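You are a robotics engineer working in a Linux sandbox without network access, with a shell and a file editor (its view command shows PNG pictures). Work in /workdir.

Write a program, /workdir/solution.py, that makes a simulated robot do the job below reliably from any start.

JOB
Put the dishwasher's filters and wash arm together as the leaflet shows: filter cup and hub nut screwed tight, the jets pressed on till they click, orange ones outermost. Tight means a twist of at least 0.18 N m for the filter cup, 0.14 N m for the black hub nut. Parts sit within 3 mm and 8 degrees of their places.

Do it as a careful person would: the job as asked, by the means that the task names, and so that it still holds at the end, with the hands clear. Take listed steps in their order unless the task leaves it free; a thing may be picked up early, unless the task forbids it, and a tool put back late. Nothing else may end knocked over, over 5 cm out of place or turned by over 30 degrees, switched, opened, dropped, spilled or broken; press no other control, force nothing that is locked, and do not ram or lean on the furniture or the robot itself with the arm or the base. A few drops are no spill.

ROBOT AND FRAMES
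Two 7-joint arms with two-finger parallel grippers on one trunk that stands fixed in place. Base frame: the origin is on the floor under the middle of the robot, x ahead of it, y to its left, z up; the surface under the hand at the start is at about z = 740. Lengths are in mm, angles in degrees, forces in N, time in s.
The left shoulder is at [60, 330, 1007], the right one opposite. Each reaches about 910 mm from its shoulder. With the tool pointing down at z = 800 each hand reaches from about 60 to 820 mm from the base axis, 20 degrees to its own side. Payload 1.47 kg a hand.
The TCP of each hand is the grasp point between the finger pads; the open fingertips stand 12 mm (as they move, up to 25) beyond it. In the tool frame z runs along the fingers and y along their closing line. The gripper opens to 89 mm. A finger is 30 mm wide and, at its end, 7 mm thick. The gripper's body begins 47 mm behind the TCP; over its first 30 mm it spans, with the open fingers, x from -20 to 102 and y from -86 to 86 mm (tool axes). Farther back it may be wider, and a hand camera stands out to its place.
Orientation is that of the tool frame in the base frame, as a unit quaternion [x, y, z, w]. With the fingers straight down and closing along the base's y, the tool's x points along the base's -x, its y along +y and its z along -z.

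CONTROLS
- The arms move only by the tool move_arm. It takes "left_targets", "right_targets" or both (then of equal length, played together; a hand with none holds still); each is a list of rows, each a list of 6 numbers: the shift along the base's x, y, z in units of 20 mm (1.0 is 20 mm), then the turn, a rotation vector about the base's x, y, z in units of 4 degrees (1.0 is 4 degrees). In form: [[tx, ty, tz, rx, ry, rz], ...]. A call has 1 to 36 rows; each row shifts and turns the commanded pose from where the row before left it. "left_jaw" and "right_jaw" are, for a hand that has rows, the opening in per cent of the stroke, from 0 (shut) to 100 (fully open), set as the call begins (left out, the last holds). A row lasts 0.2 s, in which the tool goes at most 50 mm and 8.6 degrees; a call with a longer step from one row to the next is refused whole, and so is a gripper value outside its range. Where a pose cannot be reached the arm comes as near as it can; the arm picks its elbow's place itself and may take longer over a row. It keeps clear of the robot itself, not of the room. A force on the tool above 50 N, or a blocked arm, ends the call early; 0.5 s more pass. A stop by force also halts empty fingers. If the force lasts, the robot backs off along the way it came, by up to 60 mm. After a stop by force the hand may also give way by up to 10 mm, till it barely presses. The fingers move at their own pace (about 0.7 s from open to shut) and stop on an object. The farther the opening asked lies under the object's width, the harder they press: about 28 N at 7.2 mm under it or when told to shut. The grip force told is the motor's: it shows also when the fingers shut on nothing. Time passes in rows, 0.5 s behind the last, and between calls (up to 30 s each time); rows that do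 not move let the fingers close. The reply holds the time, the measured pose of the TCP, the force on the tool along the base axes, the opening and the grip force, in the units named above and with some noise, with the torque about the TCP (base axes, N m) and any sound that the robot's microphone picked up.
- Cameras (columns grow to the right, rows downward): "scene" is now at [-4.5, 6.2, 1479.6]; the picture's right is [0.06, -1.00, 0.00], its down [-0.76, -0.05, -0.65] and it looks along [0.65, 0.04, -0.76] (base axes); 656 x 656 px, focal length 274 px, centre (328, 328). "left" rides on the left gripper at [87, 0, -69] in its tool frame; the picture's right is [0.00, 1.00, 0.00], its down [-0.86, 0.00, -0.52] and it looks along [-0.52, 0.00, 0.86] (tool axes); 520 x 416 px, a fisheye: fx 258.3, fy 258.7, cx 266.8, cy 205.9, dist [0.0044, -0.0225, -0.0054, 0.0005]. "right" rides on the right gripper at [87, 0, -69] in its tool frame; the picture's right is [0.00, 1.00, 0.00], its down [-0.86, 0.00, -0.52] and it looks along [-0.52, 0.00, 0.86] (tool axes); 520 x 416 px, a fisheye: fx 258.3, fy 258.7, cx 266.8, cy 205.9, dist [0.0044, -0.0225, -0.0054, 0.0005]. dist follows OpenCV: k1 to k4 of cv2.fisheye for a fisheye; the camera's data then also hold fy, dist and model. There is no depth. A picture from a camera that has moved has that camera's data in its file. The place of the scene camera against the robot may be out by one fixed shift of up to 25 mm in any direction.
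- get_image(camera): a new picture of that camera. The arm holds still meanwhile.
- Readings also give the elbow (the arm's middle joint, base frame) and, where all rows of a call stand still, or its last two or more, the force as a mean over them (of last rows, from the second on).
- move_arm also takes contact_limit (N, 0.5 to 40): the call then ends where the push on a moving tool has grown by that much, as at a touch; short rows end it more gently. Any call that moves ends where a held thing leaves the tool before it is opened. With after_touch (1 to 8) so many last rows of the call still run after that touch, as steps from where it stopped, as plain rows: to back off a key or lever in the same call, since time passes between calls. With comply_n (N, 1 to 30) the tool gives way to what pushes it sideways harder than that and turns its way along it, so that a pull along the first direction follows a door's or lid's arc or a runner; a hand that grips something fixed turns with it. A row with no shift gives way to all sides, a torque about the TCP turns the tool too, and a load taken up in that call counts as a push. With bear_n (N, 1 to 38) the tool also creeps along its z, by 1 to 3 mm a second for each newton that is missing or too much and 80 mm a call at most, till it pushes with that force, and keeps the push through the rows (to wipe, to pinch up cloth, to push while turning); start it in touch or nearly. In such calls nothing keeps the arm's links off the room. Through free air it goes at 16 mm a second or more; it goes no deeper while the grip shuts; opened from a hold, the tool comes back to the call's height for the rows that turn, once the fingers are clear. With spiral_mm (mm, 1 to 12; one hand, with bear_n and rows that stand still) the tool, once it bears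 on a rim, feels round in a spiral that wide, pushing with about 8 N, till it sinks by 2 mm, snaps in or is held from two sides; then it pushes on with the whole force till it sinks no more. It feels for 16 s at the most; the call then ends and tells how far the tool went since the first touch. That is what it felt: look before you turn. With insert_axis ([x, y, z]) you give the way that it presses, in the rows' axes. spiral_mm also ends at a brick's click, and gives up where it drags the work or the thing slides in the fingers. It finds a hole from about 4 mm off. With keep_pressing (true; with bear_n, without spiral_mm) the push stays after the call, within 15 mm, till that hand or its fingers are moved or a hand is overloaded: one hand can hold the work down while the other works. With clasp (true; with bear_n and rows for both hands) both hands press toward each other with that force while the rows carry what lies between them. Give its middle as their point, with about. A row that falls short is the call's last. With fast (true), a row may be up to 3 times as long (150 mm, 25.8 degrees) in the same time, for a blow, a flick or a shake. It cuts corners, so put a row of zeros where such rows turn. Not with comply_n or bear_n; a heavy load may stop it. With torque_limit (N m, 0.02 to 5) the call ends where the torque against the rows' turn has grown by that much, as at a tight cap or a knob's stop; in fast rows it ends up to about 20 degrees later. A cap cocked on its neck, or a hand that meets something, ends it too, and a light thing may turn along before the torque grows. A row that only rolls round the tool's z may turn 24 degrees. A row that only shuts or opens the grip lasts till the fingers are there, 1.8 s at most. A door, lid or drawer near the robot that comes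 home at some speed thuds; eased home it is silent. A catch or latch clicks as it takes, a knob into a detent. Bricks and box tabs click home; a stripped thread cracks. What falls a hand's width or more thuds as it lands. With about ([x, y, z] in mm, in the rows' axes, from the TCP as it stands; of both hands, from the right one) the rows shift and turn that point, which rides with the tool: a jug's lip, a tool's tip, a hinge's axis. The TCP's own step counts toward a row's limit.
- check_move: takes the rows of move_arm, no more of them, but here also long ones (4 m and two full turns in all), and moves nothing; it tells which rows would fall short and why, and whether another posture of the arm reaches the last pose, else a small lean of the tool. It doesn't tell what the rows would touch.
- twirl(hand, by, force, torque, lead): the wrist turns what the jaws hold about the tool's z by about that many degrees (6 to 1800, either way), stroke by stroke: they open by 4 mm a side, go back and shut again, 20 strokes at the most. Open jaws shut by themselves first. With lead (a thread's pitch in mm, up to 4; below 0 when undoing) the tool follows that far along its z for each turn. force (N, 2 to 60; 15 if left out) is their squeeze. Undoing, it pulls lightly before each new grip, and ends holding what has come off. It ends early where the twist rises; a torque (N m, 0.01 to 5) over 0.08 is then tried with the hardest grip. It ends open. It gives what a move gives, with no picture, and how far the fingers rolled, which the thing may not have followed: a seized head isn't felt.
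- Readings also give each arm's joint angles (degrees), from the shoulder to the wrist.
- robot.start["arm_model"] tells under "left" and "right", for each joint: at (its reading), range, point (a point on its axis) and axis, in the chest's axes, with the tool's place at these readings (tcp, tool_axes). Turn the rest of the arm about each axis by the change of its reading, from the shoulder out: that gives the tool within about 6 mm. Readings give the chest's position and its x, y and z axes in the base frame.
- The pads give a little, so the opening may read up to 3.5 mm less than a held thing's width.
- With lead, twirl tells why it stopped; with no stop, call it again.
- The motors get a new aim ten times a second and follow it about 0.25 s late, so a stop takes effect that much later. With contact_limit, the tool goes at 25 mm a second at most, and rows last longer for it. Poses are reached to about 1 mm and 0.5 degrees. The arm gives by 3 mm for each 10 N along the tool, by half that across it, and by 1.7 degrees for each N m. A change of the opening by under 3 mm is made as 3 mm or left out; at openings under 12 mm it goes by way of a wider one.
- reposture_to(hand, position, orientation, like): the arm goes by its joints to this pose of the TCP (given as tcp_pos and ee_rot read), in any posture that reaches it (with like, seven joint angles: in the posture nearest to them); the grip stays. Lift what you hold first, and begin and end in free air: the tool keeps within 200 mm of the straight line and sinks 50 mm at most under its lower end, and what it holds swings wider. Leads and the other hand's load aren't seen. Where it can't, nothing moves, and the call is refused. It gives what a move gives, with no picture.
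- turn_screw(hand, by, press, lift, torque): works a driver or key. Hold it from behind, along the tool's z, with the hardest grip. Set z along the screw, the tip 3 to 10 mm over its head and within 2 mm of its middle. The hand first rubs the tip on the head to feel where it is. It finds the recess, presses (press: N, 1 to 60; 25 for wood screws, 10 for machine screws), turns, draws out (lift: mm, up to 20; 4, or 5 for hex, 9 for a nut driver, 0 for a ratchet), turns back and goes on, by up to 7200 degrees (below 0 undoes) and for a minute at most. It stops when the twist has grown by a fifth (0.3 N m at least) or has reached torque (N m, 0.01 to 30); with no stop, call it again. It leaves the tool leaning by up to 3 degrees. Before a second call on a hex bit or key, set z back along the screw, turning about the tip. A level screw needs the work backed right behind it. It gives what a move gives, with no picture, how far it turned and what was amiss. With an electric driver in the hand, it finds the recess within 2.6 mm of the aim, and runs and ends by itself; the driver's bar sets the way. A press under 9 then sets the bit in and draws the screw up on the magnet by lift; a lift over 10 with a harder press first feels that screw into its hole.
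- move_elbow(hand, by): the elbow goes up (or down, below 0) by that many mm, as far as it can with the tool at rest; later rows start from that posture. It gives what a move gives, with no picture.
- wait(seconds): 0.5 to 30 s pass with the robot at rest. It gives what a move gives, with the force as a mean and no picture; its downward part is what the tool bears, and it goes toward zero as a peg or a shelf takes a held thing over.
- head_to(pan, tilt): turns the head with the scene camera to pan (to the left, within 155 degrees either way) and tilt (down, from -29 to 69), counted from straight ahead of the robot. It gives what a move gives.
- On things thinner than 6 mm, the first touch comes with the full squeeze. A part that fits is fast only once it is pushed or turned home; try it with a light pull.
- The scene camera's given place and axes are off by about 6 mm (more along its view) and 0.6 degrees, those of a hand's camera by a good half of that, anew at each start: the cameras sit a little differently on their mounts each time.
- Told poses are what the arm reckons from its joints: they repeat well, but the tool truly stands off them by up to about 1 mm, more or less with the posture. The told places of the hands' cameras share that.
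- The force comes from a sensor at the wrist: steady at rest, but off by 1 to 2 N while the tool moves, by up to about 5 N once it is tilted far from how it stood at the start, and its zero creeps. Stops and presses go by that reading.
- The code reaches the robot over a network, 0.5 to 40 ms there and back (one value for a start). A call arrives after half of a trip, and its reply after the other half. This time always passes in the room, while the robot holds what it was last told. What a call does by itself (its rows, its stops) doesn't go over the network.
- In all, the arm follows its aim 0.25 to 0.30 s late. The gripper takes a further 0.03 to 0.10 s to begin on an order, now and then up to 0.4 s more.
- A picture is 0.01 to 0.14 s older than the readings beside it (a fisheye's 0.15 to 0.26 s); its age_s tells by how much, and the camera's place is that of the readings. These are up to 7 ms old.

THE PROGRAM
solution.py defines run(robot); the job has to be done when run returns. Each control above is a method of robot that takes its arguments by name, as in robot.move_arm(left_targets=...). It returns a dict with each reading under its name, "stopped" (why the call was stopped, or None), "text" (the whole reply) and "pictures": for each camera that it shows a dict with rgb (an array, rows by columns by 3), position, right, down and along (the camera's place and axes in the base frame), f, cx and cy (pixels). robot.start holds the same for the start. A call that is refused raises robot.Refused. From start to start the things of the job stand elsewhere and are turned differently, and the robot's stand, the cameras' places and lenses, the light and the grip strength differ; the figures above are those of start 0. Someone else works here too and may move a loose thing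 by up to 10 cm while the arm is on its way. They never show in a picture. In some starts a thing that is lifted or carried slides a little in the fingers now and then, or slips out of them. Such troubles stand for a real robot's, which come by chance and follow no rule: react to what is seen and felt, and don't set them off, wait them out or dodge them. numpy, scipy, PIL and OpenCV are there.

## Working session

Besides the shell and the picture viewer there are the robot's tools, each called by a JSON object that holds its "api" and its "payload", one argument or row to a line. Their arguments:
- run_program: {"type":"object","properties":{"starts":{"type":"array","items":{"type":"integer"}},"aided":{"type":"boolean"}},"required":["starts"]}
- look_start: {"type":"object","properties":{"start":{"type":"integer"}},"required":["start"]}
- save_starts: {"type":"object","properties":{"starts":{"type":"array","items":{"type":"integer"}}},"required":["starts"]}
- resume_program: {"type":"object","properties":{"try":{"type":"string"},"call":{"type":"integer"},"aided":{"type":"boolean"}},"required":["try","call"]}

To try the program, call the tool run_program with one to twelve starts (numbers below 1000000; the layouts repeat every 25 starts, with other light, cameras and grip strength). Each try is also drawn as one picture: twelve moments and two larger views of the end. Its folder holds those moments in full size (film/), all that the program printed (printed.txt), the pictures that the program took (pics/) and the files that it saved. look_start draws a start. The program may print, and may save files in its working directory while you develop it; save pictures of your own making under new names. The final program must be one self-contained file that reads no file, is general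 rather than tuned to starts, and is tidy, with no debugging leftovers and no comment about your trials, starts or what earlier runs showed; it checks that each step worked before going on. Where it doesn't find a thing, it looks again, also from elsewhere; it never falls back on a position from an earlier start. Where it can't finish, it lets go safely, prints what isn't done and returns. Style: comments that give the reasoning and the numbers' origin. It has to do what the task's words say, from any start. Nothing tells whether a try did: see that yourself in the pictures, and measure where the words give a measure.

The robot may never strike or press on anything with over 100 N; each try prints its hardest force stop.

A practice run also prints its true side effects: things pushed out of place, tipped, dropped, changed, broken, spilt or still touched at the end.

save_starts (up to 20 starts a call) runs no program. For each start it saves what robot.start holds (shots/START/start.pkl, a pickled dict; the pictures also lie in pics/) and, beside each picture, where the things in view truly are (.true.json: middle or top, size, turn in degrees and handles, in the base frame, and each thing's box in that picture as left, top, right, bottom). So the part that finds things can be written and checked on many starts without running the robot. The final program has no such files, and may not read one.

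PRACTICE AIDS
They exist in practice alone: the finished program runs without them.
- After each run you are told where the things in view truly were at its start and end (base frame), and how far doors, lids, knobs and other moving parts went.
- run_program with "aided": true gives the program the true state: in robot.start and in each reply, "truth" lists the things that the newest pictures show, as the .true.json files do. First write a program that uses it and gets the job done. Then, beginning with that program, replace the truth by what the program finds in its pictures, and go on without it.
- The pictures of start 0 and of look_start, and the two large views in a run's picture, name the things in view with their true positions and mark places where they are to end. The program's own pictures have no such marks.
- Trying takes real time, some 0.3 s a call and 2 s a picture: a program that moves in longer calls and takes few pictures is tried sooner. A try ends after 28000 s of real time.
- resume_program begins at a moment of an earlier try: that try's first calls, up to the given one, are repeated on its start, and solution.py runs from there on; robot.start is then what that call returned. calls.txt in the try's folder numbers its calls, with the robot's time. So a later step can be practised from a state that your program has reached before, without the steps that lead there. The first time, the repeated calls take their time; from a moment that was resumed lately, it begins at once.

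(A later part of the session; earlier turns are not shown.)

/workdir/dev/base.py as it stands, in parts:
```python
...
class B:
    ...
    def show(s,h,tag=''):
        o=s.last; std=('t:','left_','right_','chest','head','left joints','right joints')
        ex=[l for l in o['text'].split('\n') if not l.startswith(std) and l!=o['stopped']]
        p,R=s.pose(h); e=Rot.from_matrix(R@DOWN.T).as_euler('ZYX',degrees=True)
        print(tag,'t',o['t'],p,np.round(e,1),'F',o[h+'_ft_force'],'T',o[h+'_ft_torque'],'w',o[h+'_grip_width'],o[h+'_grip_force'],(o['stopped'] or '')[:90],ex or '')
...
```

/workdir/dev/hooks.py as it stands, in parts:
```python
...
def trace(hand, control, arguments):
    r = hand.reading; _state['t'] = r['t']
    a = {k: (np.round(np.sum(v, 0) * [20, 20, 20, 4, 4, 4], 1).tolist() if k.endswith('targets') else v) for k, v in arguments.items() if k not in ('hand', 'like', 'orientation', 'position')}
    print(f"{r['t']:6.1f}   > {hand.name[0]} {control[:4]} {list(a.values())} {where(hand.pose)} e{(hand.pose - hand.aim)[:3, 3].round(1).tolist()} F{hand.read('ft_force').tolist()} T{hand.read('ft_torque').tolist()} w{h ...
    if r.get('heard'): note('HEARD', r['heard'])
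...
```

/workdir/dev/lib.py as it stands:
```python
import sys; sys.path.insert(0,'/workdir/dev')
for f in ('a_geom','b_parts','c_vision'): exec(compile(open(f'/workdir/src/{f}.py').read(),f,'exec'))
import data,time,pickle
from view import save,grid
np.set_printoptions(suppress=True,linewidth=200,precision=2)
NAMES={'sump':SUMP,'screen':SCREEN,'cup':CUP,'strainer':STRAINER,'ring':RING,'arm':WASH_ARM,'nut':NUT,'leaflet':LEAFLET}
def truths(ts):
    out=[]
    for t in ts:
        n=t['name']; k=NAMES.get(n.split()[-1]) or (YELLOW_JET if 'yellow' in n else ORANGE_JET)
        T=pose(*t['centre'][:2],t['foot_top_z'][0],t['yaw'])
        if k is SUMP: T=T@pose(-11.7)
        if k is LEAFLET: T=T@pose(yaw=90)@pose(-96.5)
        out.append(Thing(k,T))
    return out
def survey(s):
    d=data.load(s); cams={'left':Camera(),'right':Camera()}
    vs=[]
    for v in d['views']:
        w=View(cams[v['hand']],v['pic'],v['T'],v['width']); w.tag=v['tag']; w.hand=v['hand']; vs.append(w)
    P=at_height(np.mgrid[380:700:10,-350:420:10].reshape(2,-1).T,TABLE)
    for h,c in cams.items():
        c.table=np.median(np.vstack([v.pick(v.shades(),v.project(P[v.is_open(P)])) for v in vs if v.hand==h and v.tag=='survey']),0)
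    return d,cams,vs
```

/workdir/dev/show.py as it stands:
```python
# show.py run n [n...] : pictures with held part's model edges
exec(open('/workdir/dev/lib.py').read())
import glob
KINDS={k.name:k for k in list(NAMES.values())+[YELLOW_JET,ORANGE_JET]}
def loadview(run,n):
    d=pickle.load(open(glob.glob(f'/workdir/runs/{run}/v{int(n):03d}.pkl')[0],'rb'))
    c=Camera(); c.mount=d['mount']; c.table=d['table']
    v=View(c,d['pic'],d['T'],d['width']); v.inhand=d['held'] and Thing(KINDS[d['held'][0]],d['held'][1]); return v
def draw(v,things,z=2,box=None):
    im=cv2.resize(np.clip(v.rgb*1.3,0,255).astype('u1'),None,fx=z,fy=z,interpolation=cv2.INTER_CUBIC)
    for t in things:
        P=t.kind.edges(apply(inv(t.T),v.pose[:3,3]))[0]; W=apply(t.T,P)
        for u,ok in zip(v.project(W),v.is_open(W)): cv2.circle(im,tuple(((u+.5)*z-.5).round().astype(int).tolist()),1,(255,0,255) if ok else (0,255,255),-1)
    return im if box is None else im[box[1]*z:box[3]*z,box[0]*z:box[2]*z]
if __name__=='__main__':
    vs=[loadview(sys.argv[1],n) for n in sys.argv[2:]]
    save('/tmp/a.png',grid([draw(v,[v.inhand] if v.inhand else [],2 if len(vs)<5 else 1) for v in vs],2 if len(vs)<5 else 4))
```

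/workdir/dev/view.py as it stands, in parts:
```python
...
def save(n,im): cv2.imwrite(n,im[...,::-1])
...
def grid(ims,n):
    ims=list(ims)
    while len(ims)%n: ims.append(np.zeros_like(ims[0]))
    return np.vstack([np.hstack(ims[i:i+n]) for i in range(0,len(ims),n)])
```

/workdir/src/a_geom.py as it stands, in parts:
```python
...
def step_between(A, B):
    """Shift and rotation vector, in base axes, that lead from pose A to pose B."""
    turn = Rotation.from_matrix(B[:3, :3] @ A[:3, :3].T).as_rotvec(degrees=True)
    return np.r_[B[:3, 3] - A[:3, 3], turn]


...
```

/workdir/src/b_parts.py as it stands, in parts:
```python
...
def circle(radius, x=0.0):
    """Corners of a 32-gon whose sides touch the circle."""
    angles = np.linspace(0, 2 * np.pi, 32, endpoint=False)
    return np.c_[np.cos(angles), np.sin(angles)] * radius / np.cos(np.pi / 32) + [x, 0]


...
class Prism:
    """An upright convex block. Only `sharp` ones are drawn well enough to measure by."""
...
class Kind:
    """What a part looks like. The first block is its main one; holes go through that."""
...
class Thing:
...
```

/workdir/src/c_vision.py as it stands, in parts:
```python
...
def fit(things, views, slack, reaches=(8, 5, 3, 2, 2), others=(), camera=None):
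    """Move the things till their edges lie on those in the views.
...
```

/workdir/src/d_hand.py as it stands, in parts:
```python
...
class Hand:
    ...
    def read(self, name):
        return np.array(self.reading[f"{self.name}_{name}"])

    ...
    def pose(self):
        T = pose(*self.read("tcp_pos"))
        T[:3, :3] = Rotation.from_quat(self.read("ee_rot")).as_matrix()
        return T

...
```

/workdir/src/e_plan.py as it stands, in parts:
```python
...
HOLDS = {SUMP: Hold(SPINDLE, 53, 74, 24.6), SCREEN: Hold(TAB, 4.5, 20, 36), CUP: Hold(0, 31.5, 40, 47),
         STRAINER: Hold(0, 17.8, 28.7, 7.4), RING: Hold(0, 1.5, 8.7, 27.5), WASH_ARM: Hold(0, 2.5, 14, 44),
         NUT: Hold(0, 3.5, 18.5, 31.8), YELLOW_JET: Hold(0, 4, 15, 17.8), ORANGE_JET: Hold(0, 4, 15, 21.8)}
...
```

```bash
cd /workdir && grep -E 'seated|TROUBLE|taken|inhand|HEARD|measure strainer' runs/031_start4/log.txt | cut -c1-140; grep -B8 -A2 'no longer' runs/031_start4/trace.txt | cut -c1-200
```

```text
 204.9   taken screen width 36.00 off [-0.22  0.   -0.01]
 211.3   inhand screen 0.91 across 0.52 [-0.57 -0.11 -0.15] [-0.24  0.23 -0.34]
 220.5   seated screen 0 0 short -0.43 off [ 0.37 -0.3  -0.43 -0.23 -0.11  0.02] F [0.2 0.2 0.6]
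 256.8   taken filter cup width 46.40 off [0.42 0.   0.37]
 266.0   inhand filter cup 0.55 across 1.36 [-0.19  0.22  2.13] [-0.06 -0.55  0.06]
 269.8   seated filter cup 0 0 short 26.72 off [ 0.24 -0.23 26.72  0.1   0.06  0.26] F [0.2 0.1 0.4]
 272.2   seated filter cup 0.87 0.50 short 27.02 off [ 0.94  0.87 27.02  0.04  0.16 -0.31] F [-0.1  0.1  0.6]
 274.7   seated filter cup -0.87 -0.50 short 26.12 off [-1.26 -0.73 26.12  0.19 -0.55  0.26] F [-0.1 -0.1  0.3]
 277.4   seated filter cup -0.87 0.50 short 22.92 off [-1.56 -0.93 22.92 -0.74  0.36 -0.31] F [ 0.2 -2.  -0.8]
 279.5   seated filter cup 0.87 -0.50 short 26.62 off [ 1.44  1.27 26.62  0.41 -0.02  0.26] F [0.4 0.2 0.4]
 282.1   seated filter cup -0.00 -1.00 short 24.82 off [ 0.14 -1.23 24.82 -0.1  -0.06 -0.31] F [0.1 0.2 0.4]
 284.4   seated filter cup 0.00 1.00 short 24.72 off [ 0.04  0.17 24.72 -0.2  -0.12  0.2 ] F [ 0.5 -0.3  0.7]
 286.8   seated filter cup 1.00 1.73 short 26.92 off [ 0.64  2.17 26.92  0.35  0.07  0.26] F [0.6 0.1 0.6]
 291.4   seated filter cup -1.00 -1.73 short 3.22 off [-1.16 -1.03  3.22 -0.26 -0.02 -0.31] F [-0.1  0.2  0.1]
 293.7   seated filter cup -2.00 0.00 short 3.62 off [-1.06 -0.33  3.62  0.26  0.02 -0.31] F [0.5 0.1 0.7]
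 295.9   seated filter cup 2.00 -0.00 short 4.22 off [ 0.74 -0.53  4.22  0.24  0.27  0.26] F [-0.7  0.1  0.1]
 298.2   seated filter cup 1.00 -1.73 short 4.22 off [ 0.84 -0.23  4.22 -0.2  -0.12  0.2 ] F [-0.5  0.4 -0.5]
 300.6   seated filter cup -1.00 1.73 short 4.62 off [ 0.24  0.47  4.62 -0.3  -0.17  0.2 ] F [-0.1  0.1  0.5]
 302.9 TROUBLE the filter cup stopped 5 mm above its seat
 336.8 TROUBLE the filter cup is not where it was
 474.2   taken filter cup width 47.60 off [0.21 0.   0.07]
 483.6   inhand filter cup 0.70 across 0.22 [-0.15  0.15 -0.09] [0.41 0.88 0.12]
 487.9   seated filter cup 0 0 short 19.90 off [-0.01 -0.09 19.9   0.16 -0.04 -0.07] F [-0.2  0.5 -0.1]
 490.2   seated filter cup 0.87 0.50 short 20.10 off [ 0.09  0.31 20.1  -0.26 -0.02 -0.17] F [-0.4  0.4  0.1]
 494.6   seated filter cup -0.87 -0.50 short -0.30 off [-0.31 -0.09 -0.3   0.26  0.02  0.5 ] F [-0.1  0.4  0.2]
 582.3   measure strainer 3 0.81 (484.3,431.3,739.6;-25.7) change [-0.01 -0.02  0.04 -0.    0.    0.19]
 591.9   measure strainer 3 0.87 (484.5,431.2,739.6;-25.8) change [ 0.01 -0.    0.   -0.   -0.   -0.  ]
 599.7   measure strainer 1 0.71 (484.2,431.1,739.6;154.6) change [-0.34 -0.03  0.   -0.   -0.    0.36]
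 602.0   taken strainer width 8.00 off [ 0.04 -0.    0.44]
 610.1   inhand strainer 0.61 across 1.95 [ 1.43 -0.01  1.32] [-0.29  1.81  0.39]
 610.1 TROUBLE the strainer has slid in the fingers
 631.0   measure strainer 3 0.88 (485.0,430.5,739.9;-25.9) change [ 0.01 -0.01  0.01 -0.    0.    0.04]
 655.5   measure strainer 3 0.83 (484.9,430.5,739.7;-26.2) change [-0.02  0.01 -0.01 -0.   -0.    0.05]
 663.1   measure strainer 1 0.87 (485.0,430.2,739.7;154.0) change [ 0.09 -0.27  0.   -0.   -0.    0.19]
 665.3   taken strainer width 8.00 off [-0.28 -0.    0.66]
 673.4   inhand strainer 0.30 across 3.95 [ 3.56 -0.13  1.99] [-0.06 -0.88  0.44]
 673.4 TROUBLE the strainer has slid in the fingers
 675.9 HEARD thud
 675.9 TROUBLE the strainer is no longer in the fingers
 677.6 HEARD thud
 878.5 TROUBLE no strainer is to be seen
 672.4   > l move [4, [0.0, 0.0, -18.0, 0.0, 0.0, 0.0]] (593.9,-28.9,844.9;106.8) e[-0.1, 0.1, 1.0] F[-0.8, 1.0, 2.3] T[-0.07, 0.08, -0.01] w8.0  
 673.4   > l wait [0.5] (593.9,-28.9,844.9;106.8) e[-0.1, 0.1, 1.0] F[-0.9, 1.1, 2.5] T[-0.08, 0.08, -0.01] w8.0  
         pic 116
 673.4   inhand strainer 0.30 across 3.95 [ 3.56 -0.13  1.99] [-0.06 -0.88  0.44]
 673.4 TROUBLE the strainer has slid in the fingers
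 674.5   > l repo [] (593.5,-28.6,910.3;106.8) e[-0.4, 0.3, 0.3] F[0.6, 0.1, 0.3] T[-0.02, 0.1, -0.01] w8.0  
 675.9   > l repo [] (614.2,214.3,928.2;128.5) e[0.0, 0.0, 0.0] F[3.1, 9.3, 3.9] T[-0.9, 0.27, 0.0] w0.0 stopped (left hand): the held thing left the tool; the commanded pose  thud
 675.9 HEARD thud
 675.9 TROUBLE the strainer is no longer in the fingers
 677.6   > l move [[0.0, 0.0, 0.0, 0.0, 0.0, 0.0], 13.513513513513514] (615.3,214.7,928.7;128.6) e[1.1, 0.4, 0.5] F[0.4, 0.4, 0.4] T[-0.08, 0.08, 0.0] w12.0  thud
 677.6 HEARD thud
```

```bash
cd /workdir && cat > /tmp/s.py <<'E'
__name__='x'
exec(open('/workdir/dev/show.py').read())
import re,collections
exec(open('/workdir/src/e_plan.py').read())
def est(view,slack):
    thing=view.inhand; hold=HOLDS[thing.kind]
    tries=[Thing(thing.kind,pose(*view.T[:3,0]*x+view.T[:3,2]*z)@thing.T) for x,z in ((0,0),(-2,-2),(2,2),(4,4),(-4,-4),(0,6),(-4,4),(3,-3))]
    shares=[fit([s],[view],slack,(4,3,2,2)) for s in tries]
    i=np.argmax(np.array(shares)+0.05*(np.arange(len(tries))==0)); seen=tries[i]
    mark=pose(hold.x,0,(hold.tips+hold.top)/2); s=step_between(thing.T@mark,seen.T@mark)
    return i,shares[i],shares[0],s[:3]@view.T[:3,:3],s[3:]@view.T[:3,:3]
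out=collections.defaultdict(list)
for run in ('030_start0','030_start1','030_start2','030_start3','030_start14','031_start4','031_start6'):
    L=open(f'/workdir/runs/{run}/trace.txt').read().split('\n')
    for k,l in enumerate(L):
        if ' inhand ' in l:
            n=int(L[k-1].split()[1]); v=loadview(run,n)
            if v.T[2,3]<812: continue
            i,sh,sh0,d,r=est(v,[4,4,4,4,4,2]); out[v.inhand.kind.name].append(f'{run[2]}:{run[9:]:>2} p{n} i{i} {sh:.2f}/{sh0:.2f} {d.round(1)} {r[1]:.1f}')
for k,v in out.items():
    print(k); 
    for a in range(0,len(v),3): print('   '+' | '.join(v[a:a+3]))
E
python /tmp/s.py
```

```text
sump
   0: 0 p45 i0 0.80/0.80 [-0.4 -0.  -0.5] 0.3 | 0: 1 p45 i0 0.78/0.78 [-0.  -0.1 -0.3] -0.3 | 0: 2 p45 i0 0.85/0.85 [ 0.4  0.3 -0.4] -0.4
   0: 3 p45 i0 0.87/0.87 [-0.4 -0.1 -0.4] -0.1 | 0:14 p45 i0 0.85/0.85 [-0.3  0.1 -0.1] 0.1
screen
   0: 0 p94 i0 0.84/0.84 [-0.   0.4  0. ] 0.1 | 0: 1 p54 i0 0.87/0.87 [-0.3  0.1 -0. ] -0.1 | 0: 2 p54 i0 0.81/0.81 [ 0.4  0.2 -0.2] -0.1
   0: 3 p54 i0 0.89/0.89 [0.4 0.4 0.1] 0.0 | 0: 3 p63 i0 0.87/0.87 [0.1 0.3 0. ] 0.1 | 0:14 p54 i0 0.88/0.88 [-0.7  0.2  0.3] -0.1
   1: 4 p48 i0 0.84/0.84 [-0.4 -0.  -0.1] 0.0 | 1: 6 p80 i0 0.94/0.94 [ 0.2 -0.2  0.2] -3.2
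filter cup
   0: 0 p103 i0 0.74/0.74 [-0.2  0.4 -0.5] 0.7 | 0: 1 p63 i0 0.67/0.67 [-0.1  0.  -0.2] 0.5 | 0: 2 p63 i0 0.72/0.72 [ 0.   0.  -0.5] 0.6
   0: 3 p102 i0 0.75/0.75 [ 0.   0.  -0.5] 0.9 | 0:14 p63 i0 0.65/0.65 [-0.5  0.3 -0.1] 0.9 | 1: 4 p56 i0 0.65/0.65 [-1.3  0.1  3.3] -1.0
   1: 4 p94 i0 0.68/0.68 [-0.1  0.2 -0.2] 1.0 | 1: 6 p91 i0 0.72/0.72 [ 0.3 -0.1 -0.2] 0.5
strainer
   0: 0 p115 i0 0.66/0.66 [-0.3  0.4  0.5] 1.6 | 0: 1 p75 i0 0.63/0.63 [ 0.2  0.3 -0.1] 1.2 | 0: 2 p75 i6 0.72/0.65 [-2.6  0.4  4.7] 2.5
   0: 2 p87 i0 0.65/0.65 [ 1.   0.8 -1.3] 0.6 | 0: 3 p114 i0 0.67/0.67 [-0.1  0.   0.3] 1.3 | 0: 3 p126 i0 0.65/0.65 [0.3 0.  0.6] 0.7
   0: 3 p138 i0 0.66/0.66 [-0.3  0.   0.8] -0.7 | 0: 3 p150 i5 0.73/0.68 [-0.3  0.2  1.1] -0.4 | 0:14 p75 i0 0.76/0.76 [ 0.3  0.6 -0. ] 2.1
   1: 4 p105 i0 0.71/0.71 [1.1 0.1 1.6] 1.9 | 1: 4 p116 i5 0.70/0.24 [ 1.7 -0.1  7.2] 0.7 | 1: 6 p105 i0 0.74/0.74 [-0.2  0.1  1.1] 2.9
bearing ring
   0: 0 p124 i0 0.76/0.76 [-0.9  0.2  1.4] -2.8 | 0: 1 p84 i6 0.46/0.40 [-1.   0.   0.3] -2.9 | 0: 2 p96 i6 0.68/0.59 [-1.2  0.4  1.1] -3.1
   0:14 p84 i0 0.60/0.60 [-1.8  0.5  1.6] -3.3 | 1: 6 p116 i0 0.66/0.66 [-0.9  0.1  0.3] -2.9
wash arm
   0: 0 p138 i0 0.82/0.82 [-0.   0.4  1.6] 0.4 | 0: 1 p98 i0 0.84/0.84 [ 0.6  0.5 -0.6] -0.0 | 0: 2 p108 i4 0.96/0.88 [ 0.4  0.5 -0.5] 0.4
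   0: 2 p117 i4 0.97/0.90 [ 0.3  0.6 -0.5] 0.4 | 0:14 p96 i0 0.85/0.85 [ 0.1  0.  -0.3] -0.0 | 1: 6 p131 i0 0.92/0.92 [ 0.2 -0.3 -0.4] 0.1
hub nut
   0: 0 p152 i0 0.76/0.76 [-1.2  0.5  1. ] 0.1 | 0: 1 p107 i0 0.71/0.71 [-1.2 -0.1  0.7] 0.2 | 0: 2 p126 i0 0.76/0.76 [-0.7  0.3  0.6] -0.7
   0:14 p105 i0 0.76/0.76 [-1.6  0.4  0.4] -0.3 | 1: 6 p139 i0 0.81/0.81 [-0.7 -0.1 -1.9] -0.7 | 1: 6 p147 i0 0.83/0.83 [-0.3  0.   0.5] 0.1
yellow jet
   0: 0 p164 i0 0.93/0.93 [-3.5  0.2  2.8] -0.8 | 0: 0 p179 i0 0.93/0.93 [-3.8  0.5  3.4] 0.0 | 0: 1 p119 i0 0.78/0.78 [-2.9  0.2  2.7] 0.2
   0: 1 p134 i0 0.78/0.78 [-3.4  0.2  2. ] 0.6 | 0: 2 p138 i0 0.78/0.78 [-1.9 -0.1  0.9] -0.1 | 0: 2 p153 i0 0.75/0.75 [-2.9  0.2  3. ] 0.3
   0:14 p117 i0 0.93/0.93 [-3.5  0.3  3.3] -0.1 | 0:14 p132 i0 0.93/0.93 [-3.5  0.2  3.4] 0.4 | 1: 6 p158 i0 0.88/0.88 [-2.9 -0.1  2.8] -0.2
   1: 6 p172 i0 0.80/0.80 [-2.8 -0.1  2.4] -0.1
orange jet
   0: 0 p226 i0 0.90/0.90 [-3.8  0.4  3.1] -0.4 | 0: 0 p262 i0 0.85/0.85 [-3.6  0.6  2.7] 0.0 | 0: 1 p149 i0 0.88/0.88 [-2.1  0.   2. ] -0.2
   0: 1 p164 i0 0.95/0.95 [-2.1  0.   2.5] 0.9 | 0: 2 p168 i0 0.95/0.95 [-3.   0.2  2.7] -0.6 | 0: 2 p186 i0 0.88/0.88 [-2.6  0.3  2.5] -0.3
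   1: 6 p183 i0 0.90/0.90 [-2.3  0.1  1.9] 0.3 | 1: 6 p197 i0 0.93/0.93 [-2.8  0.3  1.7] 0.1
```

```bash
cd /workdir && cat > /tmp/s.py <<'E'
__name__='x'
exec(open('/workdir/dev/show.py').read())
import re,collections
exec(open('/workdir/src/e_plan.py').read())
V=collections.defaultdict(list)
for run in ('030_start0','030_start1','030_start2','030_start3','030_start14','031_start6'):
    L=open(f'/workdir/runs/{run}/trace.txt').read().split('\n')
    for k,l in enumerate(L):
        if ' inhand ' in l and re.search('jet|ring|nut',l):
            n=int(L[k-1].split()[1]); v=loadview(run,n)
            if (run,n) in (('031_start6',139),) or run=='030_start0' and 'orange' in l: continue
            V[v.inhand.kind.name].append(v)
def test(name,kind):
    R=[]
    for v in V[name]:
        s=Thing(kind,v.inhand.T); sh=fit([s],[v],[4,4,4,4,4,2],(4,3,2,2)); m=pose(z=7); d=step_between(v.inhand.T@m,s.T@m)
        R.append([sh,*d[:3]@v.T[:3,:3],(d[3:]@v.T[:3,:3])[1],v.T[2,3]>812])
    R=np.array(R); hi=R[:,5]>0
    return f'hover {R[hi,:5].mean(0)} sd {R[hi,1:5].std(0)} table {R[~hi,:5].mean(0)}'
for r,lo,h in ((8.9,0,15),(8.9,0,14),(8.75,0,14.2),(8.75,.4,14.4)): print('Y',r,lo,h,test('yellow jet',Kind('y','yellow',[Prism(circle(r),lo,h)])))
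for r,lo,h in ((10.9,0,15),(10.9,0,14),(10.75,0,14.2),(10.75,.4,14.4)): print('O',r,lo,h,test('orange jet',Kind('y','yellow',[Prism(circle(r),lo,h)])))
for r,lo,h,hole in ((13.75,0,8.7,8.25),(13.75,0,8,8.25),(13.75,0,8.3,8.6),(13.75,0,8.3,0)): print('R',r,lo,h,hole,test('bearing ring',Kind('y','green',[Prism(circle(r),lo,h)],[circle(hole)] if hole else [])))
for r,lo,h in ((15.9,0,18.5),(15.9,0,18),(15.8,0.3,18.2)): print('N',r,lo,h,test('hub nut',Kind('y','black',[Prism(circle(r),lo,h)])))
ims=[draw(v,[v.inhand],5,(225,205,310,305)) for v in (V['yellow jet'][1],V['orange jet'][1],V['bearing ring'][1],V['hub nut'][1])]
save('/tmp/a.png',grid(ims,4))
E
python /tmp/s.py
```

```text
Y 8.9 0 15 hover [ 0.84 -3.12  0.15  2.66  0.02] sd [0.51 0.18 0.71 0.39] table [ 0.78 -3.1   0.31  2.73  0.3 ]
Y 8.9 0 14 hover [ 0.81 -1.12  0.16  0.07 -0.65] sd [0.53 0.22 0.75 0.38] table [ 0.76 -1.03  0.38  0.04 -0.05]
Y 8.75 0 14.2 hover [ 0.83 -0.73  0.16 -0.2  -0.4 ] sd [0.51 0.21 0.74 0.3 ] table [ 0.76 -0.69  0.35 -0.17 -0.12]
Y 8.75 0.4 14.4 hover [ 0.83 -0.3   0.16 -0.35 -0.62] sd [0.48 0.21 0.71 0.3 ] table [ 0.78 -0.3   0.38 -0.29 -0.23]
O 10.9 0 15 hover [ 0.91 -2.5   0.16  2.21  0.  ] sd [0.36 0.11 0.35 0.48] table [ 0.86 -2.41  0.36  2.13  0.11]
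O 10.9 0 14 hover [ 0.88 -0.95  0.19  0.1  -1.37] sd [0.32 0.12 0.27 0.36] table [ 0.82 -0.85  0.43 -0.02 -0.95]
O 10.75 0 14.2 hover [ 0.92 -0.49  0.18 -0.25 -1.02] sd [0.33 0.11 0.31 0.31] table [ 0.85 -0.41  0.43 -0.36 -0.78]
O 10.75 0.4 14.4 hover [ 0.89 -0.15  0.2  -0.31 -1.27] sd [0.32 0.12 0.29 0.3 ] table [ 0.85 -0.07  0.45 -0.43 -0.94]
R 13.75 0 8.7 8.25 hover [ 0.6  -0.61  0.28  0.32 -2.49] sd [0.84 0.15 1.27 0.64] table [ 0.62 -0.58  0.29  0.36 -1.94]
R 13.75 0 8 8.25 hover [ 0.62  0.51  0.36 -1.28 -2.42] sd [0.96 0.18 1.34 0.47] table [ 0.61  0.37  0.3  -1.16 -1.29]
R 13.75 0 8.3 8.6 hover [ 0.68 -0.05  0.22 -0.6  -1.85] sd [0.67 0.11 0.97 0.39] table [ 0.62 -0.26  0.41 -0.51 -0.56]
R 13.75 0 8.3 0 hover [ 0.85 -0.57  0.2   0.1  -1.74] sd [0.52 0.08 0.59 0.26] table [ 0.64 -0.1   0.25 -0.42 -1.06]
N 15.9 0 18.5 hover [ 0.77 -1.01  0.21  0.63 -0.11] sd [0.46 0.22 0.18 0.34] table [ 0.65 -1.12  0.11  0.78  0.57]
N 15.9 0 18 hover [ 0.78 -0.57  0.22 -0.11 -0.82] sd [0.46 0.23 0.15 0.35] table [ 0.65 -0.58  0.16 -0.04 -0.06]
N 15.8 0.3 18.2 hover [ 0.79 -0.05  0.22 -0.36 -0.88] sd [0.45 0.23 0.15 0.36] table [ 0.65 -0.09  0.16 -0.28 -0.16]
```

View /tmp/a.png

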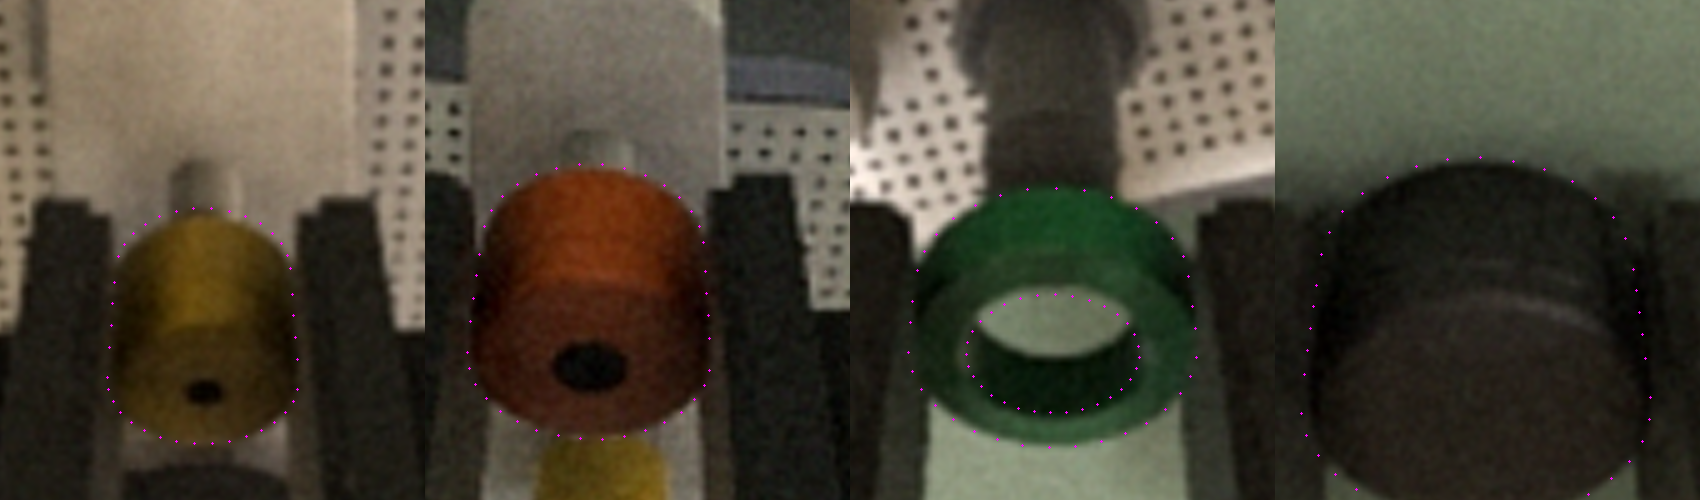

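```bash
cd /workdir && grep -n -B1 -E 'inhand orange' runs/030_start0/trace.txt | cut -c1-60; cat > /tmp/s.py <<'E'
__name__='x'
exec(open('/workdir/dev/show.py').read())
ims=[draw(loadview('030_start0',n),[],5,(225,205,310,305)) for n in (191,192,224,225)]
save('/tmp/a.png',grid(ims,4))
E
python /tmp/s.py
```

```text
1149-         pic 190
1150:1241.5   inhand orange jet 0.82 across 0.57 [-1.76  0.0
--
1282-         pic 225
1283:1400.8   inhand orange jet 0.85 across 0.61 [-1.28  0.4
--
1288-         pic 226
1289:1405.9   inhand orange jet 0.55 across 0.84 [-1.8   0.5
--
1441-         pic 261
1442:1569.3   inhand orange jet 0.75 across 0.73 [-1.98  0.3
--
1447-         pic 262
1448:1574.4   inhand orange jet 0.57 across 1.28 [-0.56  1.1
```

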